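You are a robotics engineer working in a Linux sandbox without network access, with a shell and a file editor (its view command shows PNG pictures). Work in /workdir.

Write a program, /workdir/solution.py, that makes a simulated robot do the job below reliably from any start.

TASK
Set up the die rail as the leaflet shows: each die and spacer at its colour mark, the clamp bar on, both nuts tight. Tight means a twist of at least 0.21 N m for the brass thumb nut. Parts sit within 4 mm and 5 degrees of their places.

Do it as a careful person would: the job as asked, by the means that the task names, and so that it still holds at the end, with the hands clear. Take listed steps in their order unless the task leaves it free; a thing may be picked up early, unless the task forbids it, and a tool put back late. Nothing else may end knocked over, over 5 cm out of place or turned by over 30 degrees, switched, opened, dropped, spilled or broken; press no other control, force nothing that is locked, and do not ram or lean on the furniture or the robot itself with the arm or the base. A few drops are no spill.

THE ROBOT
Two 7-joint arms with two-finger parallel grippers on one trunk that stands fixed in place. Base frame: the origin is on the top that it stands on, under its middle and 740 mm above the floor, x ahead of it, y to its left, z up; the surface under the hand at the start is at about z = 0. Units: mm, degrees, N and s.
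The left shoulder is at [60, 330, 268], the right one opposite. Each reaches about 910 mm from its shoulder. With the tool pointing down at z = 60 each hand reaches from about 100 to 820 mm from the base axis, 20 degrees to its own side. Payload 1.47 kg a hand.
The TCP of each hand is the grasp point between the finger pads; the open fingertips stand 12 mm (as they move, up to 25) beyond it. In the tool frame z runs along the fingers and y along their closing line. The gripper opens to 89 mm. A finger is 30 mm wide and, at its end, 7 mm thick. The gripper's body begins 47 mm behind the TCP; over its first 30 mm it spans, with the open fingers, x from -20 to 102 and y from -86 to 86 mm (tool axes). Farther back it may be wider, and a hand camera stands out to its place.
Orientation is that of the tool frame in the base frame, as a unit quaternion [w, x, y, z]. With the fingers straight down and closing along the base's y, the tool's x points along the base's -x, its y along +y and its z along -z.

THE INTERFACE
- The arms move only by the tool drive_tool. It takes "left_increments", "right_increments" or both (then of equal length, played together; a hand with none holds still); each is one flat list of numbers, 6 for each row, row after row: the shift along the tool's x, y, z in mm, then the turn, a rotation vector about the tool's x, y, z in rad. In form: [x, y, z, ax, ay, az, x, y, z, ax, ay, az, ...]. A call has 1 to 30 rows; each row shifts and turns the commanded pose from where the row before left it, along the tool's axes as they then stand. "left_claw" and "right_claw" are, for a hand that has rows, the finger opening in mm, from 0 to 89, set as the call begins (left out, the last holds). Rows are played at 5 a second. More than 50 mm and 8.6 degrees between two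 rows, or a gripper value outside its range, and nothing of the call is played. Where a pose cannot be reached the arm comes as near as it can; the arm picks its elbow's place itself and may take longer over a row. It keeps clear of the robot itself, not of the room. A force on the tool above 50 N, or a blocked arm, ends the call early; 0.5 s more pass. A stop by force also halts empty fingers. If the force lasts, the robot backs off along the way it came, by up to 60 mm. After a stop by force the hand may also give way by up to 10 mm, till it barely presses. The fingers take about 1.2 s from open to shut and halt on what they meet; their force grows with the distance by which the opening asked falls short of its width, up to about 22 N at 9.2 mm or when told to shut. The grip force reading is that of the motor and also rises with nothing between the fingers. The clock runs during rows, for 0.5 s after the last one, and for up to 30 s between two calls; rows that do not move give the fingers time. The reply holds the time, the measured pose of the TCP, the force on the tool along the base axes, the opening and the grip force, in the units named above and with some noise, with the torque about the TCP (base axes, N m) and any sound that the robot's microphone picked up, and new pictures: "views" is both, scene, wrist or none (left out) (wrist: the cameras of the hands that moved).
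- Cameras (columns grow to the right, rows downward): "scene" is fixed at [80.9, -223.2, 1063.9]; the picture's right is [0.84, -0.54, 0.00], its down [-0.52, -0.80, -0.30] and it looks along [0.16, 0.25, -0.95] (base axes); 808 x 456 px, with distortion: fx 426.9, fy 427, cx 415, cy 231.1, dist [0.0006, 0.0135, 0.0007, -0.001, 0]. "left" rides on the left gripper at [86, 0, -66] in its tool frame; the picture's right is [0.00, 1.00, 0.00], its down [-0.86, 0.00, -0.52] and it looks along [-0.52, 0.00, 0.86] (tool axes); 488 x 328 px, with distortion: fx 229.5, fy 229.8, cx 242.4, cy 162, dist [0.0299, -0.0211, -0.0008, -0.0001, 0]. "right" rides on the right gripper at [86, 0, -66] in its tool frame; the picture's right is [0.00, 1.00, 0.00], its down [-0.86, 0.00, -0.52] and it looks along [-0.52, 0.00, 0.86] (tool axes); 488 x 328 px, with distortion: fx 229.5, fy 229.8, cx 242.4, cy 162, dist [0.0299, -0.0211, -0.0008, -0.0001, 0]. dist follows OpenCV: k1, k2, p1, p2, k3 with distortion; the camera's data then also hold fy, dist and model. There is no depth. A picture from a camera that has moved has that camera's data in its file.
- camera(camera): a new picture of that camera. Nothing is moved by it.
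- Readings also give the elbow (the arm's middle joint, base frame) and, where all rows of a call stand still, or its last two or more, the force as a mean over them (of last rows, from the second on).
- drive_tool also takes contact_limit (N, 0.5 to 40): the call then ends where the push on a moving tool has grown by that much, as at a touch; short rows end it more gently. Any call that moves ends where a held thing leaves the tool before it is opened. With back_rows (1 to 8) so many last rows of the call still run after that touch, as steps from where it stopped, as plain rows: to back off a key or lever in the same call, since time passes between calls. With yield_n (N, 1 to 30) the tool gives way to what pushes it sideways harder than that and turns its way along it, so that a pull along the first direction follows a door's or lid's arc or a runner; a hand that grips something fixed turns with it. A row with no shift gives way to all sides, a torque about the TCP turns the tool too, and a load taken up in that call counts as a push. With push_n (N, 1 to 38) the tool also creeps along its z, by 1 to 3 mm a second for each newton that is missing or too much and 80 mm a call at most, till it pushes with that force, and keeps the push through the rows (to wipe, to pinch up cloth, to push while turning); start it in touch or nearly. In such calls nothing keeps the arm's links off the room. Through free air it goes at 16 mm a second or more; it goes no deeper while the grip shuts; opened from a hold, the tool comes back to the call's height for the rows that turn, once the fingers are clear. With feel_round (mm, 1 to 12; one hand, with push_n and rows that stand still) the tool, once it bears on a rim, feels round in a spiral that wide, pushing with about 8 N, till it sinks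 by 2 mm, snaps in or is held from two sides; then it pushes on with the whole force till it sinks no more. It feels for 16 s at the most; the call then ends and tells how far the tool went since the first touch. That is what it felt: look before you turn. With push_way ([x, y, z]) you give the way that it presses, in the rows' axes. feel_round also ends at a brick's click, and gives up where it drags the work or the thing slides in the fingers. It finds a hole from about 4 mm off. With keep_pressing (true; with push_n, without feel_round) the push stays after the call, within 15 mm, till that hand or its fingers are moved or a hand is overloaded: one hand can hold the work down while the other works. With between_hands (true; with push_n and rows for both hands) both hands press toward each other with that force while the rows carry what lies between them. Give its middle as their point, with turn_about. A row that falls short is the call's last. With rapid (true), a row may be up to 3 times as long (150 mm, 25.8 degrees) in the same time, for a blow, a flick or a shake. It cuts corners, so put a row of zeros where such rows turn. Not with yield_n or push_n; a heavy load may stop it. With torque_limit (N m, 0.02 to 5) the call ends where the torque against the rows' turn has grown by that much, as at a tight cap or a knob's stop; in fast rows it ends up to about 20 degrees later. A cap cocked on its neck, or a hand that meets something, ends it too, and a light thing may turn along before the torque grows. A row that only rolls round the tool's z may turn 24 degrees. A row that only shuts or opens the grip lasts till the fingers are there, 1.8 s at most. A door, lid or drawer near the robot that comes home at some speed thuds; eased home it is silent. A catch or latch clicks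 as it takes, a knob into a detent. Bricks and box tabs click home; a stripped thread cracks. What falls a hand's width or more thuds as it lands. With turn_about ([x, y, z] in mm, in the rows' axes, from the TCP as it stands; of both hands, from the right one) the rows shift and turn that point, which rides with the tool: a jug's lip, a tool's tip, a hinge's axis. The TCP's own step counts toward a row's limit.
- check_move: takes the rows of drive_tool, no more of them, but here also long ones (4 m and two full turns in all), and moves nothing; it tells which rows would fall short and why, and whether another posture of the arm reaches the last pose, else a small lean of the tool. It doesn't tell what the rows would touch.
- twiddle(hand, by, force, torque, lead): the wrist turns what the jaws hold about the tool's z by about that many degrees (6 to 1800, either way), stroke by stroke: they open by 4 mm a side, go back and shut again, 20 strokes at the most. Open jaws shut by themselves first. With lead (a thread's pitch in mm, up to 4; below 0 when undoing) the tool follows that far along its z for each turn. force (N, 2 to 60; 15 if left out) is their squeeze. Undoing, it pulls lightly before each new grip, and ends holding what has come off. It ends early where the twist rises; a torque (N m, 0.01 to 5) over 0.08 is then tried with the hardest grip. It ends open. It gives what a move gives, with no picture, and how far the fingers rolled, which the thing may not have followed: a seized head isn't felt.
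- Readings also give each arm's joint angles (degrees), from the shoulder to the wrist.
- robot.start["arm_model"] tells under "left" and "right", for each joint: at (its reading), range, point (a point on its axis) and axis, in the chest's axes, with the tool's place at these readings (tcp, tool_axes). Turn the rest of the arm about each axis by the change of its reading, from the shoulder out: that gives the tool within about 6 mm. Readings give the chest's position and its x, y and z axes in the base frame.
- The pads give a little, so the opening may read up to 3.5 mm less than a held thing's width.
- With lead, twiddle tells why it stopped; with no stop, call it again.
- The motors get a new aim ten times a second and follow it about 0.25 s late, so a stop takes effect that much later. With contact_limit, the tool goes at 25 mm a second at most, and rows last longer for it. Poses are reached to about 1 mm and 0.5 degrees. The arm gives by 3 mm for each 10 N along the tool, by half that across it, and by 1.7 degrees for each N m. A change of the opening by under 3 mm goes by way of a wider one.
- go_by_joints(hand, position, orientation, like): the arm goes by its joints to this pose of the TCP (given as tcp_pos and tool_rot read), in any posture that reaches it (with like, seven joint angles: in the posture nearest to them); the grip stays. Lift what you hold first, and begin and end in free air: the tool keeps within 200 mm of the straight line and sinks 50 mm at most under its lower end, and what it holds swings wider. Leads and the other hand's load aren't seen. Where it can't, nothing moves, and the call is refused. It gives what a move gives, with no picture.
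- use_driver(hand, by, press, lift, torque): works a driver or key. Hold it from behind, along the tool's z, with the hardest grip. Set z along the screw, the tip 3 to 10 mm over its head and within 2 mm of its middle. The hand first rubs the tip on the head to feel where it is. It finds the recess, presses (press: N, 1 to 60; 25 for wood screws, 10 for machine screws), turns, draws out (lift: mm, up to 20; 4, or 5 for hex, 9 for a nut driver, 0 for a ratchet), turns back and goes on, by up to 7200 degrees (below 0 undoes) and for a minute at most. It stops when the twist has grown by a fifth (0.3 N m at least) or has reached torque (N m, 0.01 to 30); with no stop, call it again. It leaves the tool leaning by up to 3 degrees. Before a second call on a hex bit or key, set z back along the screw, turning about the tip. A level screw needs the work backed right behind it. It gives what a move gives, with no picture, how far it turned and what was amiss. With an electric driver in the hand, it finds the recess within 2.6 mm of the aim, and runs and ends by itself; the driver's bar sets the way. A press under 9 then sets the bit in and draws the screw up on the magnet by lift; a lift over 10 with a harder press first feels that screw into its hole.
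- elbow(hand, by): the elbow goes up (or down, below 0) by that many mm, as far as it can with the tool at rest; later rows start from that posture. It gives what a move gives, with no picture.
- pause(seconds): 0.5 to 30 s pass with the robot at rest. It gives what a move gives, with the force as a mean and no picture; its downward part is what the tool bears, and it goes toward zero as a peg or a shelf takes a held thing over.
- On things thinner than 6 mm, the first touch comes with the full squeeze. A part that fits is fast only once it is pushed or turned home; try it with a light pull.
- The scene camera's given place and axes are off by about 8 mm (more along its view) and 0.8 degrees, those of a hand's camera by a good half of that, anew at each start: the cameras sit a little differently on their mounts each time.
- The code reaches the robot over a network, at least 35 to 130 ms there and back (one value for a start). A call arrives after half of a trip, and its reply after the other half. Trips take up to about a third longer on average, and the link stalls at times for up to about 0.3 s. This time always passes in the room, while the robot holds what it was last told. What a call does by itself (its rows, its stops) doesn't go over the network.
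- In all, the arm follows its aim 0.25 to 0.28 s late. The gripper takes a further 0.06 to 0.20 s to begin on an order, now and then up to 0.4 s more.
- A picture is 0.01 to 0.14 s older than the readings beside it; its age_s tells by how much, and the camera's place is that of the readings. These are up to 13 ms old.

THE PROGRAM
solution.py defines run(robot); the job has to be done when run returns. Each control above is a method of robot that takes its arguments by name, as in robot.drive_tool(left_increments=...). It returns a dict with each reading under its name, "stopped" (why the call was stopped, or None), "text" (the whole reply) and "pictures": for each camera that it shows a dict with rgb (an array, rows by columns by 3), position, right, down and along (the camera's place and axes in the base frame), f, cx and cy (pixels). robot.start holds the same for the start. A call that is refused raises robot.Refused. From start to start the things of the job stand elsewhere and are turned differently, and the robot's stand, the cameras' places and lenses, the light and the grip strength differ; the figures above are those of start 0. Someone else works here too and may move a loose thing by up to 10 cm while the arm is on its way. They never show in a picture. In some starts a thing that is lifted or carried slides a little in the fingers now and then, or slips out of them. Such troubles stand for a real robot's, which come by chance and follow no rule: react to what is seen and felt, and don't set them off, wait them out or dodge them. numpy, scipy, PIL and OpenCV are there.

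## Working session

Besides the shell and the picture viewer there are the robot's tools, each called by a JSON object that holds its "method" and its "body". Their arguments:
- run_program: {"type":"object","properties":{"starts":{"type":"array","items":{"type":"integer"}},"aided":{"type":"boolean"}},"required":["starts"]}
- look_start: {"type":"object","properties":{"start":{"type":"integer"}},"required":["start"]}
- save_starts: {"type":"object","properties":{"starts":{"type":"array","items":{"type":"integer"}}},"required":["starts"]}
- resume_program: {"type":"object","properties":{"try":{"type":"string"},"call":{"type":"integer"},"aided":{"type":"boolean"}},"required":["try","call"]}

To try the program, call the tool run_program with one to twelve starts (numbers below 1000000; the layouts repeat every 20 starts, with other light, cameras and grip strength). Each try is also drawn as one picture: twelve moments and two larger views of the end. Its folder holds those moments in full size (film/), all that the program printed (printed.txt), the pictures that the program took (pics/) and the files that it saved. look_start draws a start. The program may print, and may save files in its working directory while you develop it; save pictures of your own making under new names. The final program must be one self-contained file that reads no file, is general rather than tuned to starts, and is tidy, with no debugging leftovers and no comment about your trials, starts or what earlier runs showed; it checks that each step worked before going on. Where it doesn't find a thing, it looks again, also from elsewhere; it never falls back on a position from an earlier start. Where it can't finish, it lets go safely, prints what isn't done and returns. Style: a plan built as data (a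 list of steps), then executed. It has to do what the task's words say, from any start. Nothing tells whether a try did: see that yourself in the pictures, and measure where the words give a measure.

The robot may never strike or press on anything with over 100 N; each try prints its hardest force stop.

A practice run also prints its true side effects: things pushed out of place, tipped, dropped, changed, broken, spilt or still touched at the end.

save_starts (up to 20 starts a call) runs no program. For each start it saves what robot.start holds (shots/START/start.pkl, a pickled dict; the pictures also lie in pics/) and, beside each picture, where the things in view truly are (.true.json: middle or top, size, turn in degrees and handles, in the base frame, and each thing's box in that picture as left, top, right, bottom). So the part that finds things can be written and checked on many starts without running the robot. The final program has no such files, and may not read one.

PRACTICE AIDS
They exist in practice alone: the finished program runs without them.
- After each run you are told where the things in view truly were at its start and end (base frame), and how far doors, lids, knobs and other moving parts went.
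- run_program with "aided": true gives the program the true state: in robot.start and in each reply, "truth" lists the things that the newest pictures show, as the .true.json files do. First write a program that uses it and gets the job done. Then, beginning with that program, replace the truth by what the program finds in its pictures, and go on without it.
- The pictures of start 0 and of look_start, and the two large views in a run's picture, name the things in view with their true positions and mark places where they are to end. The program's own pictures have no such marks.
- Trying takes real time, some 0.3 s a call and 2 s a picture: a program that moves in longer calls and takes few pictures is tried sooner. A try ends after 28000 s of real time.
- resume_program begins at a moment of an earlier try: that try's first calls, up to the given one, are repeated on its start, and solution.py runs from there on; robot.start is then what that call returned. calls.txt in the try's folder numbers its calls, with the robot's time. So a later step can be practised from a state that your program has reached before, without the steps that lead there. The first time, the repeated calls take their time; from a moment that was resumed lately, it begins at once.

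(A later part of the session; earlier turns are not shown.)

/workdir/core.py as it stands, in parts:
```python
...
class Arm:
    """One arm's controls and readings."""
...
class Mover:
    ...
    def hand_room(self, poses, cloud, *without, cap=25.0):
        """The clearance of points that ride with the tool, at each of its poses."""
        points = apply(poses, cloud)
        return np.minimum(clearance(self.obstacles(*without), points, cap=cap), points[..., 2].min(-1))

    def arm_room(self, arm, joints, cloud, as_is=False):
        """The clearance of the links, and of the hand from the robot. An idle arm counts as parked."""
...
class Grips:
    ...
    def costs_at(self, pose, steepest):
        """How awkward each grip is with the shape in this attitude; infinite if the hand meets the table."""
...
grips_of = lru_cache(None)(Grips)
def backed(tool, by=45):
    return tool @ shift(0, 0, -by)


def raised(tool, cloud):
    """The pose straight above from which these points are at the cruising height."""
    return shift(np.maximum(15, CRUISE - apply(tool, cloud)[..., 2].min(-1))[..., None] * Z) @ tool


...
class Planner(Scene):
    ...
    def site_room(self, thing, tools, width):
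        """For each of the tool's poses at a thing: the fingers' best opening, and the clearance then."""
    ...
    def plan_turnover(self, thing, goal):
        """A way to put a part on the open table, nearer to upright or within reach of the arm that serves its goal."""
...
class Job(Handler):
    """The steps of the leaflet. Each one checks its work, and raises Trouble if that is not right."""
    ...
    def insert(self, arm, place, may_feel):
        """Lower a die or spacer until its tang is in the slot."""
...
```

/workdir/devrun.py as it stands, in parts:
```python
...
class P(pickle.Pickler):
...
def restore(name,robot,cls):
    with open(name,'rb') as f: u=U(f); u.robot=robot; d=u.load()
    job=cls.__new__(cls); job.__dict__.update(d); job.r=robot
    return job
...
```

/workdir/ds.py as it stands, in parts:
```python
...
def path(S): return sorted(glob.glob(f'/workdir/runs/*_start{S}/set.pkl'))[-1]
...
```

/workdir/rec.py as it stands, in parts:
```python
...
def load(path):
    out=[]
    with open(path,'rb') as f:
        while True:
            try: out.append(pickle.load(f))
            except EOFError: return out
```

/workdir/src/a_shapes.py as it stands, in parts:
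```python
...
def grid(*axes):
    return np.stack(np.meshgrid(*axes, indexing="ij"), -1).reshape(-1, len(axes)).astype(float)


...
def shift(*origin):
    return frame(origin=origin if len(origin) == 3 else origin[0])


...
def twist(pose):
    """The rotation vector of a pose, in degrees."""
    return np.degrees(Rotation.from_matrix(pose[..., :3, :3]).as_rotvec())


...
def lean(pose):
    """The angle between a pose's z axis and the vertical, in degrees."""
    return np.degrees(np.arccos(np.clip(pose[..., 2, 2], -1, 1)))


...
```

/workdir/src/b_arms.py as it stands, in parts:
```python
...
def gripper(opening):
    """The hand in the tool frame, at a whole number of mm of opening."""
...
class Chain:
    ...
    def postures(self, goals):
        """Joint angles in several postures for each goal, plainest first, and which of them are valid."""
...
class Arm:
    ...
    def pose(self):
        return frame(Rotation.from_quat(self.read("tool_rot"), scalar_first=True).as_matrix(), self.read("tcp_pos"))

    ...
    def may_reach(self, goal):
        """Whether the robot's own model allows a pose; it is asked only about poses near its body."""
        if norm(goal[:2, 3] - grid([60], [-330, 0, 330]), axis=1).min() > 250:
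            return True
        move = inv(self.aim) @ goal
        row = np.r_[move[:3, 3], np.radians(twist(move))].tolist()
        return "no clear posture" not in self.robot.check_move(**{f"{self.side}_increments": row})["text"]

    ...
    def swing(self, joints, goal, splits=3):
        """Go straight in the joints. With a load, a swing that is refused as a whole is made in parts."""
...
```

{"method": "run_program", "body": {"starts": [14,19,4,12,13,9], "aided": true}}

```text
start 14: the program ran to its end; ended at 1014 s after 423 calls; force stops 0; side effects: none; picture: runs/030_start14/film.png
truly, at the start (base frame, mm): green-marked die middle [229.0, 425.0, 26.0], turned 149.0 degrees; gap spacer middle [295.0, 282.0, 19.0], turned 23.0 degrees; purple-marked die middle [355.0, 406.0, 24.0], turned -106.0 degrees; white-marked die middle [357.0, 465.0, 26.0], turned 19.0 degrees; yellow-marked die middle [47.0, -218.0, 26.0], turned -154.0 degrees; blue-marked die middle [428.0, -339.0, 26.0], turned 141.0 degrees; gap spacer middle [361.0, -198.0, 20.0], turned -123.0 degrees; red-marked die middle [576.0, -271.0, 26.0], turned 69.0 degrees; clamp bar middle [363.0, 44.0, 36.0], turned -88.0 degrees; brass thumb nut middle [433.0, 38.0, 17.0], turned 61.0 degrees; brass thumb nut middle [427.0, -89.0, 11.0], turned -36.0 degrees; die block middle [335.0, 344.0, 10.0], turned -90.0 degrees; leaflet middle [579.0, 40.0, 133.0], turned -90.0 degrees; bar rest middle [392.0, 45.0, 8.0], turned -88.0 degrees; die block middle [335.0, -265.0, 10.0], turned -90.0 degrees
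truly, at the end (base frame, mm): green-marked die middle [275.0, 9.0, 40.0], turned 90.0 degrees; gap spacer middle [275.0, 92.0, 34.0], turned -90.0 degrees; purple-marked die middle [355.0, 406.0, 24.0], turned -106.0 degrees; white-marked die middle [275.0, 119.0, 40.0], turned 90.0 degrees; yellow-marked die middle [47.0, -218.0, 26.0], turned -154.0 degrees; blue-marked die middle [275.0, 162.0, 40.0], turned -90.0 degrees; red-marked die middle [275.0, 52.0, 40.0], turned -90.0 degrees; clamp bar middle [363.0, 44.0, 36.0], turned -88.0 degrees; brass thumb nut middle [433.0, 38.0, 17.0], turned 61.0 degrees; brass thumb nut middle [427.0, -89.0, 11.0], turned -36.0 degrees; die block middle [335.0, 344.0, 10.0], turned -90.0 degrees
5 seat (4,) trouble: the green die is 3.9 mm off its mark
7 seat (6,) trouble: no grip on the yellow die
7 seat (6,) trouble: no grip on the yellow die
7 seat (6,) trouble: no grip on the yellow die
7 seat (6,) trouble: no grip on the yellow die
7 seat (6,) trouble: no grip on the yellow die
7 seat (6,) trouble: no grip on the yellow die
7 seat (6,) trouble: no grip on the yellow die
7 seat (6,) trouble: no grip on the yellow die
GAVE UP

start 19: the program ran to its end; ended at 578 s after 315 calls; force stops 0; side effects: none; picture: runs/030_start19/film.png
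truly, at the start (base frame, mm): green-marked die middle [80.0, 203.0, 26.0], turned -157.0 degrees; gap spacer middle [220.0, 275.0, 15.0], turned 87.0 degrees; purple-marked die middle [380.0, 277.0, 24.0], turned -140.0 degrees; white-marked die middle [382.0, 460.0, 26.0], turned -3.0 degrees; yellow-marked die middle [144.0, -137.0, 26.0], turned -80.0 degrees; blue-marked die middle [294.0, -198.0, 24.0], turned -161.0 degrees; gap spacer middle [343.0, -359.0, 20.0], turned -14.0 degrees; red-marked die middle [454.0, -370.0, 26.0], turned -112.0 degrees; clamp bar middle [360.0, 40.0, 36.0], turned -90.0 degrees; brass thumb nut middle [435.0, 54.0, 17.0], turned 58.0 degrees; brass thumb nut middle [413.0, -71.0, 11.0], turned 34.0 degrees; leaflet middle [586.0, 15.0, 133.0], turned -90.0 degrees; die block middle [335.0, -266.0, 10.0], turned -90.0 degrees; bar rest middle [389.0, 40.0, 8.0], turned -90.0 degrees; die block middle [335.0, 345.0, 10.0], turned -90.0 degrees
truly, at the end (base frame, mm): green-marked die middle [127.0, 154.0, 24.0], turned 133.0 degrees; gap spacer middle [380.0, -510.0, 15.0], turned 120.0 degrees; purple-marked die middle [380.0, 277.0, 24.0], turned -140.0 degrees; white-marked die middle [275.0, 119.0, 40.0], turned 90.0 degrees; yellow-marked die middle [144.0, -137.0, 26.0], turned -80.0 degrees; blue-marked die middle [275.0, 162.0, 40.0], turned -90.0 degrees; gap spacer middle [275.0, 92.0, 34.0], turned 90.0 degrees; red-marked die middle [275.0, 52.0, 40.0], turned -90.0 degrees; clamp bar middle [360.0, 40.0, 36.0], turned -90.0 degrees; brass thumb nut middle [435.0, 54.0, 17.0], turned 58.0 degrees; brass thumb nut middle [413.0, -71.0, 11.0], turned 34.0 degrees; die block middle [335.0, 345.0, 10.0], turned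 -90.0 degrees
5 seat (4,) trouble: the green die slipped out of the fingers
5 seat (4,) trouble: no grip on the green die
5 seat (4,) trouble: no grip on the green die
5 seat (4,) trouble: no grip on the green die
5 seat (4,) trouble: no grip on the green die
5 seat (4,) trouble: no grip on the green die
5 seat (4,) trouble: no grip on the green die
5 seat (4,) trouble: no grip on the green die
GAVE UP

start 4: the program ran to its end; ended at 1321 s after 564 calls; force stops 0; side effects: none; picture: runs/030_start4/film.png
truly, at the start (base frame, mm): green-marked die middle [153.0, 168.0, 26.0], turned 138.0 degrees; gap spacer middle [331.0, 302.0, 20.0], turned -115.0 degrees; purple-marked die middle [374.0, 126.0, 25.0], turned 4.0 degrees; white-marked die middle [545.0, 251.0, 13.0], turned -3.0 degrees; yellow-marked die middle [163.0, -260.0, 26.0], turned -35.0 degrees; blue-marked die middle [258.0, -345.0, 26.0], turned 0.0 degrees; gap spacer middle [469.0, -330.0, 19.0], turned -157.0 degrees; red-marked die middle [520.0, -347.0, 18.0], turned 172.0 degrees; clamp bar middle [410.0, -110.0, 36.0], turned -90.0 degrees; brass thumb nut middle [497.0, 13.0, 11.0], turned 89.0 degrees; brass thumb nut middle [487.0, -165.0, 17.0], turned 150.0 degrees; die block middle [386.0, 184.0, 10.0], turned -86.0 degrees; bar rest middle [439.0, -110.0, 8.0], turned -90.0 degrees; leaflet middle [633.0, -107.0, 133.0], turned -91.0 degrees; die block middle [380.0, -432.0, 10.0], turned -93.0 degrees
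truly, at the end (base frame, mm): green-marked die middle [325.0, -141.0, 40.0], turned 90.0 degrees; gap spacer middle [325.0, -174.0, 34.0], turned -90.0 degrees; purple-marked die middle [325.0, -241.0, 40.0], turned -90.0 degrees; white-marked die middle [325.0, -31.0, 40.0], turned -90.0 degrees; yellow-marked die middle [325.0, -204.0, 40.0], turned -90.0 degrees; blue-marked die middle [325.0, 11.0, 40.0], turned 90.0 degrees; gap spacer middle [325.0, -59.0, 34.0], turned -90.0 degrees; red-marked die middle [325.0, -99.0, 40.0], turned 90.0 degrees; clamp bar middle [299.0, -111.0, 54.0], turned -90.0 degrees; brass thumb nut middle [299.0, 77.0, 50.0], turned 86.0 degrees; brass thumb nut middle [299.0, -297.0, 50.0], turned 107.0 degrees; die block middle [380.0, -432.0, 10.0], turned -93.0 degrees
done 1777

start 12: the program ran to its end; ended at 1284 s after 474 calls; force stops 0; side effects: none; picture: runs/030_start12/film.png
truly, at the start (base frame, mm): green-marked die middle [149.0, 217.0, 26.0], turned 3.0 degrees; gap spacer middle [189.0, 465.0, 20.0], turned 127.0 degrees; purple-marked die middle [350.0, 330.0, 24.0], turned 5.0 degrees; white-marked die middle [484.0, 318.0, 26.0], turned -2.0 degrees; yellow-marked die middle [438.0, -320.0, 26.0], turned -1.0 degrees; blue-marked die middle [347.0, -215.0, 36.0], turned -90.0 degrees; gap spacer middle [400.0, -136.0, 20.0], turned 151.0 degrees; red-marked die middle [617.0, -193.0, 26.0], turned 68.0 degrees; clamp bar middle [427.0, 113.0, 36.0], turned -88.0 degrees; brass thumb nut middle [375.0, 265.0, 11.0], turned 8.0 degrees; brass thumb nut middle [499.0, 80.0, 17.0], turned 65.0 degrees; bar rest middle [456.0, 114.0, 8.0], turned -88.0 degrees; die block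 middle [385.0, -215.0, 10.0], turned -90.0 degrees; die block middle [385.0, 395.0, 10.0], turned -90.0 degrees; leaflet middle [629.0, 90.0, 133.0], turned -90.0 degrees
truly, at the end (base frame, mm): green-marked die middle [325.0, 59.0, 40.0], turned 90.0 degrees; gap spacer middle [325.0, 26.0, 34.0], turned -90.0 degrees; purple-marked die middle [325.0, -41.0, 40.0], turned 90.0 degrees; white-marked die middle [325.0, 169.0, 40.0], turned 90.0 degrees; yellow-marked die middle [325.0, -4.0, 40.0], turned 90.0 degrees; blue-marked die middle [325.0, 211.0, 40.0], turned -90.0 degrees; gap spacer middle [325.0, 141.0, 34.0], turned 90.0 degrees; red-marked die middle [325.0, 101.0, 40.0], turned 90.0 degrees; clamp bar middle [299.0, 89.0, 54.0], turned -90.0 degrees; brass thumb nut middle [299.0, 277.0, 50.0], turned -28.0 degrees; brass thumb nut middle [299.0, -97.0, 50.0], turned 27.0 degrees; die block middle [385.0, 395.0, 10.0], turned -90.0 degrees
done 1687

start 13: the program ran to its end; ended at 1446 s after 555 calls; force stops 0; side effects: none; picture: runs/030_start13/film.png
truly, at the start (base frame, mm): green-marked die middle [152.0, 153.0, 26.0], turned -88.0 degrees; gap spacer middle [330.0, 302.0, 30.0], turned -89.0 degrees; purple-marked die middle [339.0, 419.0, 26.0], turned -146.0 degrees; white-marked die middle [588.0, 269.0, 26.0], turned -173.0 degrees; yellow-marked die middle [166.0, -268.0, 26.0], turned -42.0 degrees; blue-marked die middle [449.0, -255.0, 26.0], turned -5.0 degrees; gap spacer middle [342.0, -463.0, 20.0], turned -126.0 degrees; red-marked die middle [504.0, -409.0, 18.0], turned 173.0 degrees; clamp bar middle [407.0, 27.0, 36.0], turned -95.0 degrees; brass thumb nut middle [498.0,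 45.0, 12.0], turned -149.0 degrees; brass thumb nut middle [462.0, -13.0, 17.0], turned -95.0 degrees; die block middle [368.0, 303.0, 10.0], turned -89.0 degrees; bar rest middle [436.0, 24.0, 8.0], turned -95.0 degrees; die block middle [385.0, -315.0, 10.0], turned -90.0 degrees; leaflet middle [636.0, -16.0, 133.0], turned -91.0 degrees
truly, at the end (base frame, mm): green-marked die middle [325.0, -41.0, 40.0], turned -90.0 degrees; gap spacer middle [325.0, 41.0, 34.0], turned -90.0 degrees; purple-marked die middle [325.0, -141.0, 40.0], turned 90.0 degrees; white-marked die middle [325.0, 69.0, 40.0], turned -90.0 degrees; yellow-marked die middle [325.0, -104.0, 40.0], turned -90.0 degrees; blue-marked die middle [325.0, 111.0, 40.0], turned 90.0 degrees; gap spacer middle [325.0, -74.0, 34.0], turned -90.0 degrees; red-marked die middle [325.0, 1.0, 40.0], turned -90.0 degrees; clamp bar middle [300.0, -11.0, 54.0], turned -90.0 degrees; brass thumb nut middle [299.0, -197.0, 50.0], turned 146.0 degrees; brass thumb nut middle [299.0, 177.0, 50.0], turned -74.0 degrees; die block middle [385.0, -315.0, 10.0], turned -90.0 degrees
9 lay_bar () trouble: no longer in its place: thumb nut
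done 1898

start 9: the program ran to its end; ended at 1188 s after 694 calls; force stops 0; side effects: none; picture: runs/030_start9/film.png
truly, at the start (base frame, mm): green-marked die middle [95.0, 99.0, 26.0], turned 45.0 degrees; gap spacer middle [386.0, 156.0, 30.0], turned -84.0 degrees; purple-marked die middle [350.0, 89.0, 26.0], turned -176.0 degrees; white-marked die middle [433.0, 0.0, 26.0], turned 124.0 degrees; yellow-marked die middle [149.0, -573.0, 26.0], turned 119.0 degrees; blue-marked die middle [174.0, -462.0, 36.0], turned -86.0 degrees; gap spacer middle [353.0, -563.0, 20.0], turned 11.0 degrees; red-marked die middle [536.0, -433.0, 26.0], turned -121.0 degrees; clamp bar middle [349.0, -169.0, 36.0], turned -91.0 degrees; brass thumb nut middle [408.0, -135.0, 17.0], turned -91.0 degrees; brass thumb nut middle [401.0, -258.0, 11.0], turned -112.0 degrees; leaflet middle [582.0, -127.0, 133.0], turned -89.0 degrees; die block middle [423.0, 160.0, 10.0], turned -84.0 degrees; bar rest middle [378.0, -170.0, 8.0], turned -91.0 degrees
truly, at the end (base frame, mm): green-marked die middle [275.0, -191.0, 40.0], turned 90.0 degrees; purple-marked die middle [275.0, -291.0, 40.0], turned 90.0 degrees; white-marked die middle [275.0, -81.0, 40.0], turned 90.0 degrees; yellow-marked die middle [275.0, -254.0, 40.0], turned -90.0 degrees; blue-marked die middle [275.0, -39.0, 40.0], turned -90.0 degrees; gap spacer middle [275.0, -224.0, 34.0], turned 90.0 degrees; red-marked die middle [275.0, -149.0, 40.0], turned -90.0 degrees; clamp bar middle [249.0, -159.0, 54.0], turned -90.0 degrees; brass thumb nut middle [249.0, 27.0, 50.0], turned -87.0 degrees; brass thumb nut middle [249.0, -347.0, 50.0], turned 149.0 degrees; die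 block middle [212.0, -459.0, 10.0], turned -86.0 degrees
10 screw_nut (-1,) trouble: the thumb nut slipped out of the fingers
done 1655
```

```bash
cd /workdir; for s in 14 19; do echo == $s; grep -E "^[A-Za-z]|REFUSED" runs/030_start$s/log.txt | grep -v "^held\|^STEP\|^weak" | cut -c1-215 | sed -n '11,60p'; ls runs/030_start$s/fail*; done
```

```text
== 14
IDENT [434.  41.  21.] thumb nut -> ['thumb nut at [432.8  37.3  17.6] yaw -104.6 lean 0.0 | err [-0.2 -0.7  0.6] dyaw 14.4 tilt 0']
IDENT [234. 417.  33.] green die -> []
IDENT [285. 451.  32.] green die -> ['green die at [285.4 447.4  25.7] yaw 151.3 lean 0.0 | err [ 0.4 -0.6 -0.3] dyaw -0.7 tilt 0']
clamp bar at [362.7  43.8  35.1] yaw -88.4 lean 0.0 | err [-0.3 -0.2 -0.9] dyaw -0.4 tilt 0
leaflet at [576.8  42.2 132. ] yaw -89.6 lean 0.0 | err [-2.2  2.2 -1. ] dyaw 0.4 tilt 0
die block at [ 335.2 -265.3   10. ] yaw -90.0 lean 0.0 | err [ 0.2 -0.3  0. ] dyaw 0.0 tilt 0
die block at [334.7 344.2  10. ] yaw -90.3 lean 0.0 | err [-0.3  0.2  0. ] dyaw -0.3 tilt 0
bar rest at [391.6  44.6   7. ] yaw -88.5 lean 0.0 | err [-0.4 -0.4 -1. ] dyaw -0.5 tilt 0
TAKE blue die at [ 427.6 -339.4   27. ] yaw -38.6 lean 0.0 | err [-0.4 -0.4  1. ] dyaw 0.4 tilt 0 right c2.3 w24 open[40 40] lean 0>0 g[-0.  0. 24.] goal [274.73 159.31  14.  ]
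DOWN 1.1 in rail [-120.25    0.41   15.06]
MEASURE was -121.3 now -121.4 blue die at [274.7 161.3  40. ] yaw 90.0 lean 0.0 | err [-0.3  0.3  0. ] dyaw 0.0 tilt 0
SEATED [-0.56 -0.    0.  ] blue die at [274.7 161.3  40. ] yaw 90.0 lean 0.0 | err [-0.3  0.3  0. ] dyaw 0.0 tilt 0
TAKE white die at [357.1 464.9  26.3] yaw -161.2 lean 0.0 | err [ 0.1 -0.1  0.3] dyaw -0.2 tilt 0 left c4.2 w24 open[35 35] lean 0>0 g[ 2.5  0.  24. ] goal [274.74 114.85  14.  ]
DOWN 0.7 in rail [-74.31  -0.03  14.69]
MEASURE was -78.6 now -79.2 white die at [274.7 119.2  40. ] yaw -90.0 lean 0.0 | err [-0.3  0.2  0. ] dyaw 0.0 tilt 0
SEATED [-1.12  0.    0.  ] white die at [274.7 119.2  40. ] yaw -90.0 lean 0.0 | err [-0.3  0.2  0. ] dyaw 0.0 tilt 0
TAKE spacer at [295.1 281.5  19.8] yaw 23.1 lean 32.6 | err [ 0.1 -0.5  0.8] dyaw 0.1 tilt 34 left c9.7 w24 open[31 40] lean 35>15 g[ 9.8 -0.  27.7] goal [274.74  87.66  14.  ]
DOWN -0.1 in rail [-47.58   0.11  13.91]
MEASURE was -51.8 now -58.4 spacer at [274.7  98.3  34. ] yaw -90.0 lean 0.0 | err [-0.3  7.3  0. ] dyaw 0.0 tilt 0
SEATED [-1.4 -0.   0. ] spacer at [274.7  91.7  34. ] yaw -90.0 lean 0.0 | err [-0.3  0.7  0. ] dyaw 0.0 tilt 0
TAKE red die at [ 576.3 -271.1   25.7] yaw 68.7 lean 0.0 | err [ 0.3 -0.1 -0.3] dyaw -0.3 tilt 0 right c3.1 w24 open[40 40] lean 0>0 g[ 0.  0. 24.] goal [274.74  47.69  14.  ]
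DOWN -0.3 in rail [-7.36  0.06 13.73]
MEASURE was -11.5 now -11.4 red die at [274.7  51.3  40. ] yaw -90.0 lean 0.0 | err [-0.3  0.3  0. ] dyaw 0.0 tilt 0
SEATED [-1.29  0.    0.  ] red die at [274.7  51.3  40. ] yaw -90.0 lean 0.0 | err [-0.3  0.3  0. ] dyaw 0.0 tilt 0
TAKE green die at [285.4 447.4  25.7] yaw 151.3 lean 0.0 | err [ 0.4 -0.6 -0.3] dyaw -0.7 tilt 0 left c4.0 w24 open[40 40] lean 0>0 g[ 0.  0. 24.] goal [274.75   4.82  14.  ]
DOWN -0.1 in rail [34.42  0.45 13.95]
MEASURE was 31.1 now 28.7 green die at [274.7  11.2  40. ] yaw 90.0 lean 0.0 | err [-0.3  2.2  0. ] dyaw 0.0 tilt 0
TROUBLE the green die is 3.9 mm off its mark ['seat']
TAKE green die at [274.7  11.2  40. ] yaw 90.0 lean 0.0 | err [-0.3  2.2  0. ] dyaw 0.0 tilt 0 left c3.7 w24 open[31 40] lean 0>0 g[-2.5  0.  24. ] goal [274.75   4.82  14.  ]
DOWN 0.0 in rail [34.36 -0.12 14.01]
MEASURE was 31.0 now 30.8 green die at [274.7   9.1  40. ] yaw 90.0 lean 0.0 | err [-0.3  0.1  0. ] dyaw 0.0 tilt 0
SEATED [-1.8 -0.   0. ] green die at [274.7   9.1  40. ] yaw 90.0 lean 0.0 | err [-0.3  0.1  0. ] dyaw 0.0 tilt 0
TAKE spacer at [ 360.7 -198.1   20.2] yaw 57.0 lean 0.0 | err [-0.3 -0.1  0.2] dyaw -0.0 tilt 0 right c2.9 w24 open[40 35] lean 0>0 g[ 0. -0. 24.] goal [274.75 -27.42  14.  ]
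DOWN 0.3 in rail [67.68  0.58 14.31]
MEASURE was 63.8 now 63.8 spacer at [274.8 -23.9  34. ] yaw 90.0 lean 0.0 | err [-0.2  0.1  0. ] dyaw 0.0 tilt 0
SEATED [-1.56  0.    0.  ] spacer at [274.8 -23.9  34. ] yaw 90.0 lean 0.0 | err [-0.2  0.1  0. ] dyaw 0.0 tilt 0
TROUBLE no grip on the yellow die ['seat', 'fetch', 'plan_turnover']
TROUBLE no grip on the yellow die ['seat', 'fetch', 'plan_turnover']
TROUBLE no grip on the yellow die ['seat', 'fetch', 'plan_turnover']
TROUBLE no grip on the yellow die ['seat', 'fetch', 'plan_turnover']
TROUBLE no grip on the yellow die ['seat', 'fetch', 'plan_turnover']
TROUBLE no grip on the yellow die ['seat', 'fetch', 'plan_turnover']
TROUBLE no grip on the yellow die ['seat', 'fetch', 'plan_turnover']
TROUBLE no grip on the yellow die ['seat', 'fetch', 'plan_turnover']
GAVE UP
runs/030_start14/fail5_272.pkl
runs/030_start14/fail7_395.pkl
runs/030_start14/fail7_399.pkl
runs/030_start14/fail7_403.pkl
runs/030_start14/fail7_407.pkl
runs/030_start14/fail7_411.pkl
runs/030_start14/fail7_415.pkl
runs/030_start14/fail7_419.pkl
runs/030_start14/fail7_423.pkl
== 19
clamp bar at [359.9  39.6  35.2] yaw -90.0 lean 0.0 | err [-0.1 -0.4 -0.8] dyaw -0.0 tilt 0
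leaflet at [585.1  15.1 132. ] yaw -90.1 lean 0.0 | err [-0.9  0.1 -1. ] dyaw -0.1 tilt 0
die block at [ 334.6 -266.9   10. ] yaw -89.6 lean 0.0 | err [-0.4 -0.9  0. ] dyaw 0.4 tilt 0
die block at [334.8 345.1  10. ] yaw -90.0 lean 0.0 | err [-0.2  0.1  0. ] dyaw 0.0 tilt 0
bar rest at [388.8  39.7   7. ] yaw -90.0 lean 0.0 | err [-0.2 -0.3 -1. ] dyaw 0.0 tilt 0
TAKE blue die at [ 294.  -197.7   25. ] yaw -161.2 lean 34.3 | err [-0.   0.3  1. ] dyaw -0.2 tilt 34 right c4.7 w60 open[71 76] lean 34>0 g[ 0.  0. 24.] goal [274.57 159.03  14.  ]
SLID rot [-0.  0. -0.] shift [ 0.01 -0.    5.7 ] blue die at [275.2 159.2 112.5] yaw -90.2 lean 0.1 | err [1.2 0.2 0.5] dyaw -0.2 tilt 1
DOWN 0.4 in rail [-119.07    1.11   14.44]
MEASURE was -122.0 now -121.4 blue die at [274.6 161.   40. ] yaw -90.0 lean 0.0 | err [-0.4  0.   0. ] dyaw -0.0 tilt 0
SEATED [-0.5 -0.   0. ] blue die at [274.6 161.   40. ] yaw -90.0 lean 0.0 | err [-0.4  0.   0. ] dyaw -0.0 tilt 0
TAKE white die at [381.3 459.4  26.6] yaw 176.9 lean 0.0 | err [-0.7 -0.6  0.6] dyaw -0.1 tilt 0 left c4.1 w24 open[40 35] lean 0>0 g[ 2.5  0.  24. ] goal [274.57 114.5   14.  ]
DOWN 0.5 in rail [-74.84   0.6   14.47]
MEASURE was -78.7 now -79.3 white die at [274.6 118.9  40. ] yaw -90.0 lean 0.0 | err [-0.4 -0.1  0. ] dyaw -0.0 tilt 0
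SEATED [-1.14 -0.    0.  ] white die at [274.6 118.9  40. ] yaw -90.0 lean 0.0 | err [-0.4 -0.1  0. ] dyaw -0.0 tilt 0
TAKE spacer at [219.8 274.5  15.3] yaw 165.5 lean 90.0 | err [-0.2 -0.5  0.3] dyaw 78.5 tilt 90 right c10.3 w40 open[47 56] lean 30>30 g[ 0.6 -0.  11. ] goal [ 370.   -492.68   15.  ]
DOWN 0.1 in rail [532.6   95.6   15.13]
IDENT [ 380. -510.   15.] spacer -> ['spacer at [ 379.6 -509.9   14.7] yaw 177.7 lean 90.3 | err [-0.4  0.1 -0.3] dyaw 57.7 tilt 90']
TAKE spacer at [ 343.1 -359.5   20. ] yaw -13.6 lean 0.0 | err [ 0.1 -0.5  0. ] dyaw 0.4 tilt 0 right c3.9 w24 open[40 35] lean 0>0 g[ 0. -0. 24.] goal [274.57  87.39  14.  ]
SLID rot [0. 0. 0.] shift [-0.  0.  3.] spacer at [274.7  87.4 109.3] yaw 89.8 lean 0.2 | err [-0.3 -0.6 -0.7] dyaw -0.2 tilt 0
DOWN -0.4 in rail [-48.67   0.59  13.57]
MEASURE was -51.5 now -52.1 spacer at [274.6  91.7  34. ] yaw 90.0 lean 0.0 | err [-0.4  0.7  0. ] dyaw -0.0 tilt 0
SEATED [-1.1  0.   0. ] spacer at [274.6  91.1  34. ] yaw 90.0 lean 0.0 | err [-0.4  0.1  0. ] dyaw -0.0 tilt 0
TAKE red die at [ 453.7 -369.5   25.4] yaw 67.9 lean 0.0 | err [-0.3  0.5 -0.6] dyaw -0.1 tilt 0 right c2.4 w24 open[40 40] lean 0>0 g[-0.  0. 24.] goal [274.56  47.11  14.  ]
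DOWN -0.7 in rail [-7.82 -0.1  13.26]
MEASURE was -11.6 now -11.7 red die at [274.6  51.4  40. ] yaw 90.0 lean 0.0 | err [-0.4 -0.6  0. ] dyaw -0.0 tilt 0
SEATED [-1.59  0.    0.  ] red die at [274.6  51.4  40. ] yaw 90.0 lean 0.0 | err [-0.4 -0.6  0. ] dyaw -0.0 tilt 0
TAKE green die at [ 79.8 202.9  26.4] yaw -157.4 lean 0.0 | err [-0.2 -0.1  0.4] dyaw -0.4 tilt 0 right c8.0 w35 open[51 51] lean 30>30 g[-0.  -9.2 15.1] goal [ 520. -430.    0.]
TROUBLE the green die slipped out of the fingers ['seat', 'fetch', 'put_on_table', 'carry', 'hover', 'travel', 'swing', 'call']
IDENT [ 642. -194.   27.] green die -> []
IDENT [ 616. -194.   35.] green die -> ['green die at [ 593.3 -190.    32. ] yaw 4.3 lean 30.7 | err [ 466.3 -344.     8. ] dyaw 51.3 tilt 34']
TROUBLE no grip on the green die ['seat', 'fetch', 'plan_turnover']
TROUBLE no grip on the green die ['seat', 'fetch', 'plan_turnover']
TROUBLE no grip on the green die ['seat', 'fetch', 'plan_turnover']
TROUBLE no grip on the green die ['seat', 'fetch', 'plan_turnover']
TROUBLE no grip on the green die ['seat', 'fetch', 'plan_turnover']
TROUBLE no grip on the green die ['seat', 'fetch', 'plan_turnover']
TROUBLE no grip on the green die ['seat', 'fetch', 'plan_turnover']
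GAVE UP
runs/030_start19/fail5_304.pkl
runs/030_start19/fail5_315.pkl
```

```bash
cd /workdir; cat > solution.py <<'E'
import sys; sys.path.insert(0,'/workdir')
from devrun import *
def run(robot):
    job=Job(robot)
    for a in job.arms: a.swing(a.rest_joints,a.rest_pose)
    rd=a.reading
    job=restore('/workdir/runs/030_start14/fail7_395.pkl',robot,Job)
    for a in job.arms: a.reading=rd
    def may(a,goal):
        if norm(goal[:2, 3] - grid([60], [-330, 0, 330]), axis=1).min() > 250: return True
        move=inv(a.aim)@goal; row=np.r_[move[:3,3],np.radians(twist(move))].tolist()
        t=robot.check_move(**{f"{a.side}_increments":row})["text"].replace('\n',' ')
        print(a.side,goal[:3,3].round(),goal[:3,2].round(2),goal[:3,0].round(2),t[:330]); return 'no clear posture' not in t
    Arm.may_reach=may
    th=[t for t in job.things if t.name=='yellow die'][0]
    try: print(job.plan_turnover(th,job.rail.pose@shift(90,0,14)))
    except Trouble as e: print(e)
E
```

```text
(no output)
```

{"method": "run_program", "body": {"starts": [14], "aided": true}}

```text
start 14: the program ran to its end; ended at 42 s after 6 calls; force stops 0; side effects: none; picture: runs/031_start14/film.png
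truly, at the start (base frame, mm): green-marked die middle [229.0, 425.0, 26.0], turned 149.0 degrees; gap spacer middle [295.0, 282.0, 19.0], turned 23.0 degrees; purple-marked die middle [355.0, 406.0, 24.0], turned -106.0 degrees; white-marked die middle [357.0, 465.0, 26.0], turned 19.0 degrees; yellow-marked die middle [47.0, -218.0, 26.0], turned -154.0 degrees; blue-marked die middle [428.0, -339.0, 26.0], turned 141.0 degrees; gap spacer middle [361.0, -198.0, 20.0], turned -123.0 degrees; red-marked die middle [576.0, -271.0, 26.0], turned 69.0 degrees; clamp bar middle [363.0, 44.0, 36.0], turned -88.0 degrees; brass thumb nut middle [433.0, 38.0, 17.0], turned 61.0 degrees; brass thumb nut middle [427.0, -89.0, 11.0], turned -36.0 degrees; die block middle [335.0, 344.0, 10.0], turned -90.0 degrees; leaflet middle [579.0, 40.0, 133.0], turned -90.0 degrees; bar rest middle [392.0, 45.0, 8.0], turned -88.0 degrees; die block middle [335.0, -265.0, 10.0], turned -90.0 degrees
truly, at the end (base frame, mm): green-marked die middle [229.0, 425.0, 26.0], turned 149.0 degrees; gap spacer middle [295.0, 282.0, 19.0], turned 23.0 degrees; purple-marked die middle [355.0, 406.0, 24.0], turned -106.0 degrees; white-marked die middle [357.0, 465.0, 26.0], turned 19.0 degrees; yellow-marked die middle [47.0, -218.0, 26.0], turned -154.0 degrees; blue-marked die middle [428.0, -339.0, 26.0], turned 141.0 degrees; gap spacer middle [361.0, -198.0, 20.0], turned -123.0 degrees; red-marked die middle [576.0, -271.0, 26.0], turned 69.0 degrees; clamp bar middle [363.0, 44.0, 36.0], turned -88.0 degrees; brass thumb nut middle [433.0, 38.0, 17.0], turned 61.0 degrees; brass thumb nut middle [427.0, -89.0, 11.0], turned -36.0 degrees; die block middle [335.0, 344.0, 10.0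], turned -90.0 degrees
right [  57. -214.  143.] [-0.64 -0.31 -0.71] [-0.64 -0.31  0.71] right hand would fall short: row 1 (row 1: the arm would meet the robot's body; short by 237.0 mm and 49.0 degrees; no clear posture reaches the last pose from here; it does with the tool turned by [-23.0, 12.0, 15.0] degrees about the base axes)
right [  57. -214.  143.] [-0.64 -0.31 -0.71] [ 0.64  0.31 -0.71] right hand would fall short: row 1 (row 1: the arm would meet the robot's body; short by 145.0 mm and 24.0 degrees; no clear posture reaches the last pose from here; it does with the tool turned by [-2.0, -13.0, 8.0] degrees about the base axes)
right [  57. -214.  143.] [-0.64 -0.31 -0.71] [-0.64 -0.31  0.71] right hand would fall short: row 1 (row 1: the arm would meet the robot's body; short by 237.0 mm and 49.0 degrees; no clear posture reaches the last pose from here; it does with the tool turned by [-23.0, 12.0, 15.0] degrees about the base axes)
right [  57. -214.  143.] [-0.64 -0.31 -0.71] [ 0.64  0.31 -0.71] right hand would fall short: row 1 (row 1: the arm would meet the robot's body; short by 145.0 mm and 24.0 degrees; no clear posture reaches the last pose from here; it does with the tool turned by [-2.0, -13.0, 8.0] degrees about the base axes)
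no grip on the yellow die
```

```bash
cd /workdir; cat src/e_match.py; sed -n '/TAKE green/,$p' runs/030_start19/log.txt | cut -c1-200 | head -50
```

```text
# ---------------------------------------------------------------- matching shapes

class Evidence:
    """What some pictures say about the poses of one shape, with the other things standing where they are."""

    def __init__(self, views, shape, others):
        self.views, self.shape, self.others = views, shape, others
        materials, self.layer = np.unique(shape.skin[3], return_inverse=True)
        self.sharp, self.blurred = [], {}
        for view in views:
            depth, behind = view.render(others)
            usual = np.full(depth.shape, -9, np.float32)
            for index in np.unique(behind):
                where = cv2.resize(cv2.dilate(np.uint8(behind == index), None), view.size)
                usual = np.where(where, np.maximum(usual, view.likeness(MATERIALS[index])), usual)
            unclear = np.isin(behind, [MATERIALS.index("any"), MATERIALS.index("paper")])
            trust = cv2.resize(np.float32(1 - unclear), view.size)
            odds = [np.tanh((view.likeness(name) - usual) / 4) * trust * (name != "any") for name in materials]
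            odds = [np.minimum(each, 3 * each) if shape is LEAFLET else each for each in odds]
            self.sharp.append((depth, np.vstack(odds).astype(np.float32), view.grain()))

    def maps(self, blur):
        """Each view's depth, the odds for the shape's materials, and edges, blurred by so many pixels."""
        if blur not in self.blurred:
            self.blurred = {blur: [(depth, cv2.GaussianBlur(odds, (0, 0), blur),
                                    cv2.GaussianBlur(grain, (0, 0), blur) * (0.6 + 0.4 * blur))
                                   for depth, odds, grain in self.sharp]}
        return self.blurred[blur]

    def terms(self, poses, blur, count):
        """For each pose: the area in view, how much of it has the right colours, and the length of matching edges."""
        shape, shuffle = self.shape, np.random.default_rng(0).permutation
        skin, rim = shuffle(len(shape.skin[0]))[:count], shuffle(len(shape.outline[0]))[:count]
        points, normals, areas = (np.float32(part[skin]) for part in shape.skin[:3])
        areas *= np.where(np.isin(shape.skin[3][skin], list(dict(ROW))), 2.5, 1)
        pieces, ways, lengths = (np.float32(shape.outline[i][rim]) for i in (0, 1, 4))
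        skin_shows, rim_shows = shape.sights[0][:, skin], shape.sights[1][:, rim]
        middles = apply(poses, shape.middle)
        result = np.zeros((3, len(poses)))
        for view, (depth, odds, grain) in zip(self.views, self.maps(blur)):
            framed = np.flatnonzero(view.frames(middles, -0.8 * shape.radius))
            for rows in np.array_split(framed, 1 + len(framed) * count // 60000) if len(framed) else ():
                lens = np.float32(view.projection @ poses[rows]).transpose(1, 0, 2)
                eyes = np.float32(np.einsum("nab,na->nb", poses[rows, :3, :3], view.eye - poses[rows, :3, 3]))
                sector = ((eyes - shape.middle) @ DIRECTIONS.T).argmax(1)

                def look_up(places):
                    u, v, z = lens[..., :3] @ places.T + lens[..., 3:]
                    z = np.maximum(z, 20)
                    u, v = u / z, v / z
                    return u, v, z, cv2.remap(depth, u, v, cv2.INTER_NEAREST) + 3 > z

                u, v, z, free = look_up(points)
                facing = np.maximum(eyes @ normals.T - (points * normals).sum(1), 0)
                weight = facing * areas * (free & skin_shows[sector]) * (4e4 / (z * z * z))
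                votes = cv2.remap(odds, u, v + np.float32(self.layer[skin] * len(depth)), cv2.INTER_LINEAR)
                result[:2, rows] += weight.sum(1), (weight * votes).sum(1)

                u, v, z, free = look_up(pieces)
                du, dv, dz = lens[..., :3] @ ways.T
                du, dv = du - u * dz, dv - v * dz
                edges = cv2.remap(grain, u, v, cv2.INTER_LINEAR)
                along = ((du * du - dv * dv) * edges[..., 0] + 2 * du * dv * edges[..., 1]) / (np.hypot(du, dv) + 1)
                result[2, rows] += (along * lengths * (free & rim_shows[sector]) * (175 / (z * z))).sum(1)
        return result * np.array([[len(shape.skin[0]) / len(skin)]] * 2 + [[len(shape.outline[0]) / len(rim)]])

    def score(self, poses, blur=0.7, count=400):
        _, colours, edges = self.terms(poses, blur, count)
        sunk = np.maximum(0, -1 - apply(poses, self.shape.corners)[..., 2].min(-1))
        return (colours + 3 * edges) * np.exp(-sunk / 25)

    def merit(self, poses):
        """The score, lessened where the shape would hang in the air or reach into another thing."""
        points = apply(poses, self.shape.cloud)
        gap = np.minimum(clearance(self.others, points), points[..., 2].min(-1))
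        return self.score(poses) * (1 - 0.03 * np.clip(abs(gap) - 2, 0, 5))

    def agreement(self, poses, blur=0.7, count=600):
        """The mean vote on what shows of the shape, from -1 to 1; near 0 if little of it shows."""
        area, colours, _ = self.terms(poses, blur, count)
        return colours / (area + 0.03 * self.shape.skin[2].sum())

    def weighted(self, poses, blur=0.7, count=400):
        """A score for comparing far places, which does not favour the ones that fill more of the pictures."""
        area, colours, edges = self.terms(poses, blur, count)
        return (colours + 3 * edges) / np.sqrt(area + 100) * (colours / (area + 100)).clip(0)

    def best(self, poses, scores, keep, apart):
        """The best poses that differ from each other by so many mm or degrees."""
        chosen = []
        middles = apply(poses, self.shape.middle)
        while len(chosen) < keep and np.isfinite(scores.max()):
            chosen.append(scores.argmax())
            agree = np.einsum("nab,tab->nt", poses[:, :3, :3], (poses[chosen[-1]] @ self.shape.twins)[:, :3, :3]).max(1)
            scores[(norm(middles - middles[chosen[-1]], axis=1) < apart[0])
                   & (agree > 1 + 2 * np.cos(np.radians(apart[1])) - 1e-6)] = -np.inf
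        return poses[chosen]

    def climb(self, poses, spread, blurs=(2, 2, 2, 1.2, 1.2, 1.2, 0.7, 0.7), basis=np.eye(6), count=150):
        """Improve each pose by ever smaller random steps; returns the poses, best first, and their scores."""
        random = np.random.default_rng(1)
        for i, blur in enumerate(blurs):
            steps = random.normal(size=(len(poses), 48, len(basis))) @ basis * spread * 0.72 ** i
            steps[:, 0] = 0
            middles = apply(poses, self.shape.middle)
            trials = nudge(poses[:, None], steps, middles[:, None])
            ranks = np.argsort(-self.score(trials.reshape(-1, 4, 4), blur, count).reshape(len(poses), -1))[:, :5]
            poses = nudge(poses, np.array([0.4, 0.25, 0.15, 0.12, 0.08]) @ np.take_along_axis(
                steps, ranks[..., None], 1), middles)
        scores = self.score(poses)
        return poses[np.argsort(-scores)], np.sort(scores)[::-1]

    def polish(self, pose, basis=np.eye(6)):
        pivot = apply(pose, self.shape.middle)
        steps = fit_edges(self.views, self.shape, [depth for depth, *_ in self.sharp],
                          lambda trial, _: nudge(pose, trial @ basis, pivot), np.full(len(basis), 2.0))
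        return nudge(pose, steps @ basis, pivot)


ON_TABLE = np.eye(6)[2:5]       # the steps that leave a thing standing as it does


def spread_out(attitudes, places, yaws):
    return (shift(places)[:, None, None] @ turn(Z, yaws)[:, None] @ attitudes).reshape(-1, 4, 4)


def find_large(evidence, places, yaws):
    """The pose of a large thing that stands upright near one of these places."""
    poses = spread_out(evidence.shape.rests[:1], places, yaws)
    poses = poses[np.argsort(-evidence.score(poses, 4, 30))[:2500]]
    poses = evidence.best(poses, evidence.weighted(poses, 4, 200), 6, (40, 10))
    basis = np.eye(6)[2:] if evidence.shape is BAR else ON_TABLE
    for blurs in (4, 4, 4), (2, 2, 2, 1.2, 1.2, 1.2, 0.7, 0.7):
        poses = evidence.climb(poses, np.array([0, 0, 2.5, 8, 8, 4]), blurs, basis, 300)[0]
        poses = evidence.best(poses, evidence.weighted(poses), 2, (5, 2))
    return evidence.polish(poses[0], basis)


def find_place(evidence, places):
    """The likeliest middle of a small part, among these places."""
    shape = evidence.shape
    poses = np.vstack([spread_out(shape.rests[[0]], places, [0, 45, 90, 135]),
                       spread_out(shape.rests[[2]], places, [0, 90])])
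    poses = evidence.best(poses, evidence.score(poses, 3, 36), 6, (45, 180))
    poses = evidence.climb(poses, np.array([15, 15, 15, 4, 4, 4]), count=80)[0]
    return apply(poses[evidence.weighted(poses).argmax()], shape.middle)


def find_attitude(evidence, middle, reaches=(7, 4)):
    """The pose and merit of a small part, resting on the table or in any attitude, its middle near a point."""
    shape, spread = evidence.shape, np.array([7, 7, 7, 3, 3, 3])
    places = middle * (1, 1, 0) + grid(range(-10, 11, 5), range(-10, 11, 5), [0])
    resting = [spread_out(rest[None], places, np.arange(0, 360, 15)) for rest in shape.rests]
    resting = np.vstack([evidence.best(poses, evidence.score(poses, 2, 80), 3, (30, 25)) for poses in resting])
    found = resting = evidence.climb(resting, spread, basis=ON_TABLE)[0]
    tilts = grid([0, 34, 68, 103, 140, 180], [0] if shape is NUT else [0, -35, 35, 70])
    attitudes = turn(Y, tilts[:, 1]) @ turn(X, tilts[:, 0]) @ shift(-shape.middle)
    for i, reach in enumerate(reaches):
        places = middle + reach * np.vstack([np.zeros(3), np.eye(3), -np.eye(3)])
        poses = spread_out(attitudes, places, np.arange(7 * i, 360, 15))
        poses = evidence.best(poses, evidence.score(poses, 2, 80), 10, (30, 25))
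        found = np.vstack([found, evidence.climb(poses, spread)[0]])
        middle = apply(found[evidence.merit(found).argmax()], shape.middle)
    poses = evidence.best(found, evidence.merit(found), 5, (2, 6))
    poses = np.vstack([resting[:1], evidence.climb(poses, spread / 2, (1.2, 1.2, 0.7, 0.7, 0.7), count=300)[0]])
    merits = evidence.merit(poses)
    return poses[merits.argmax()], merits.max()


def settled(shape, pose):
    """The pose set exactly upright if it nearly is; a nut shows its lean less clearly than the other things."""
    if lean(pose) > (9 if shape is NUT else 2.5):
        return pose
    return nudge(pose, np.r_[unit(np.cross(pose[:3, 2], Z)) * lean(pose), 0, 0, 0], apply(pose, shape.middle))
TAKE green die at [ 79.8 202.9  26.4] yaw -157.4 lean 0.0 | err [-0.2 -0.1  0.4] dyaw -0.4 tilt 0 right c8.0 w35 open[51 51] lean 30>30 g[-0.  -9.2 15.1] goal [ 520. -430.    0.]
  295 t532 [0.5+2.0] go_by r position=[409.9, 43.8, 238.1] -> [410.3, 43.1, 238.2] F[0.4, -0.5, 0.3] w88.8 g0.1 3.0  
  296 t533 [0.0+1.0] go_by r position=[89.6, 179.4, 110.2] -> [89.9, 178.3, 110.7] F[-0.6, 0.3, 0.5] w88.8 g0.1 1.0  
  297 t536 [0.0+1.8] drive r right=[17.3, -0.0, 30.0, 0.0, 0.0, -0.0] contact_limit=6 right_claw=51.0 -> [90.2, 179.3, 75.7] F[0.2, -1.1, -0.2] w50.8 g0.0   
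  298 t537 [0.0+1.8] drive r right=[0.0, 0.0, 0.0, 0.0, 0.0, 0.0] views=wrist -> [90.2, 179.3, 75.7] F[0.0, 0.5, -0.4] w50.8 g0.1   
  299 t541 [0.8+2.2] drive r right=[-0.1, -0.6, 45.4, -0.3, -0.0, -0.5] contact_limit=6 -> [82.2, 200.3, 36.0] F[-0.3, 0.5, -0.2] w50.8 g0.1   
  300 t543 [0.0+2.1] drive r right=[0.0, 0.0, 0.0, 0.0, 0.0, 0.0] right_claw=0.0 -> [81.9, 200.2, 36.0] F[-2.2, -0.7, 1.1] w34.8 g28.0   
  301 t545 [0.0+3.2] drive r right=[-7.5, 0.0, -13.0, -0.0, -0.0, -0.0] contact_limit=18 -> [81.6, 200.4, 51.6] F[0.3, 0.1, -3.2] w34.8 g27.9   
  302 t548 [0.1+2.8] drive r right=[-38.3, 0.0, -66.4, -0.0, -0.0, -0.0] -> [82.1, 200.8, 128.1] F[-0.5, 1.0, -2.6] w34.8 g27.9   
  303 t548 [0.0+1.9] drive r right=[0.0, 0.0, 0.0, 0.0, 0.0, 0.0] views=wrist -> [82.1, 200.7, 128.0] F[0.3, -0.8, -2.7] w34.8 g27.9   
held green die at [ 80.6 204.  118.1] yaw -156.8 lean 0.2 | err [-0.4  0.   0.1] dyaw 0.2 tilt 0
  304 t551 [0.3+2.2] go_by r position=[520.0, -158.9, 188.5] -> [520.6, -160.3, 188.8] F[-0.5, -0.4, 0.7] w0.0 g19.6 13.0 stopped (right hand): the held thing left the tool; the commanded pose is now 
TROUBLE the green die slipped out of the fingers ['seat', 'fetch', 'put_on_table', 'carry', 'hover', 'travel', 'swing', 'call']
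  305 t554 [0.1+1.5] drive r right=[0.0, 0.0, 0.0, 0.0, 0.0, 0.0] right_claw=89.0 -> [520.6, -159.9, 188.6] F[-0.1, 0.2, 0.0] w88.7 g0.2   
  306 t555 [0.0+1.0] go_by r position=[506.0, -213.9, 194.0] -> [506.4, -213.6, 194.0] F[1.1, -0.9, 0.5] w88.7 g0.0 0.0  
  307 t556 [0.0+1.4] drive r right=[0.0, 0.0, 0.0, 0.0, 0.0, 0.0] views=wrist -> [506.3, -213.5, 193.8] F[0.0, -0.1, 0.2] w88.7 g0.0   
  308 t561 [0.1+3.0] go_by r position=[491.8, -106.4, 194.0] -> [491.9, -106.8, 193.6] F[0.4, -0.2, 0.1] w88.7 g0.1 3.0  
  309 t562 [0.0+1.4] drive r right=[0.0, 0.0, 0.0, 0.0, 0.0, 0.0] views=wrist -> [491.9, -106.4, 194.0] F[-0.2, 0.0, 0.6] w88.7 g0.0   
IDENT [ 642. -194.   27.] green die -> []
  310 t567 [1.4+2.7] go_by r position=[589.6, -322.5, 285.9] -> [589.4, -322.8, 286.0] F[1.1, 0.0, 0.2] w88.7 g0.1 1.0  
  311 t569 [0.0+1.6] go_by r position=[586.5, -245.0, 166.9] -> [586.5, -244.7, 166.5] F[0.1, 0.9, 1.1] w88.7 g0.1 2.0  
  312 t570 [0.0+1.5] drive r right=[0.0, 0.0, 0.0, 0.0, 0.0, 0.0] views=wrist -> [586.6, -245.0, 166.9] F[0.1, -0.4, -0.6] w88.7 g0.1   
  313 t571 [0.1+1.1] go_by r position=[564.9, -223.4, 166.9] -> [565.2, -223.6, 167.4] F[0.2, -0.9, -0.4] w88.7 g0.1 4.0  
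  314 t572 [0.0+1.5] drive r right=[0.0, 0.0, 0.0, 0.0, 0.0, 0.0] views=wrist -> [564.7, -223.7, 167.0] F[0.0, -0.9, -0.1] w88.7 g0.1   
IDENT [ 616. -194.   35.] green die -> ['green die at [ 593.3 -190.    32. ] yaw 4.3 lean 30.7 | err [ 466.3 -344.     8. ] dyaw 51.3 tilt 34']
  315 t578 [2.1+3.0] go_by r position=[350.0, -630.0, 320.0] -> [349.9, -630.0, 320.1] F[-0.1, 0.2, 0.2] w88.7 g0.0 1.0  
TROUBLE no grip on the green die ['seat', 'fetch', 'plan_turnover']
TROUBLE no grip on the green die ['seat', 'fetch', 'plan_turnover']
TROUBLE no grip on the green die ['seat', 'fetch', 'plan_turnover']
TROUBLE no grip on the green die ['seat', 'fetch', 'plan_turnover']
TROUBLE no grip on the green die ['seat', 'fetch', 'plan_turnover']
TROUBLE no grip on the green die ['seat', 'fetch', 'plan_turnover']
TROUBLE no grip on the green die ['seat', 'fetch', 'plan_turnover']
GAVE UP
```

```bash
cd /workdir; cat > solution.py <<'E'
import sys; sys.path.insert(0,'/workdir')
from devrun import *
def run(robot):
    job=Job(robot)
    for a in job.arms: a.swing(a.rest_joints,a.rest_pose)
    rd=a.reading
    sc=restore('/workdir/runs/030_start14/fail7_395.pkl',robot,Job)
    for a in sc.arms: a.reading=rd
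    def may(a,goal):
        move=inv(a.aim)@goal; row=np.r_[move[:3,3],np.radians(twist(move))].tolist()
        t=robot.check_move(**{f"{a.side}_increments":row})["text"].replace('\n',' ')
        return '+' if 'no clear posture' not in t else '-'
    th=[t for t in sc.things if t.name=='yellow die'][0]
    g=grips_of(th.shape); costs=g.costs+g.costs_at(th.pose,62); tools=th.pose@g.poses
    seen={}
    for i in np.argsort(costs)[:np.isfinite(costs).sum()]:
        key=tuple(tools[i,:3,:3].round(2).ravel())
        if seen.get(key,0)>=2: continue
        w=g.widths[i]; cloud=gripper(w).cloud
        if sc.hand_room(tools[i][None],cloud,th)[0]<1.5: continue
        seen[key]=seen.get(key,0)+1
        op,room=sc.site_room(th,tools[i][None],w)
        if room[0]<1.5: continue
        T=tools[i]; P=np.array([T,shift(0,0,15)@T,shift(0,0,35)@T,shift(0,0,60)@T,shift(0,0,92)@T,backed(T),raised(backed(T),cloud),shift(0,0,60)@backed(T),shift(0,0,30)@backed(T,90)])
        txt=''
        for a in sc.arms:
            j,v=a.chain.postures(P)
            txt+=' '+a.side[0]+' '+' '.join(may(a,P[k])+('%d'%sc.arm_room(a,j[k][v[k]],cloud).max() if v[k].any() else 'x') for k in range(len(P)))
        print(w,'lean %d'%(180-lean(T)),T[:3,3].round(),'z',T[:3,2].round(2),'x',T[:3,0].round(2),'room %.1f'%room[0],txt)
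E
python3 - <<'E'
import rec,numpy as np,cv2
L=rec.load('/workdir/runs/030_start19/rec.pkl')
ims=[r['pictures']['right']['rgb'] for n,kw,r in L[-12:] if not isinstance(r,str) and r.get('pictures')]
cv2.imwrite('/workdir/view/a.png',np.vstack([np.hstack(ims[-4:-2]),np.hstack(ims[-2:])])[...,::-1])
E
```

```text
(no output)
```

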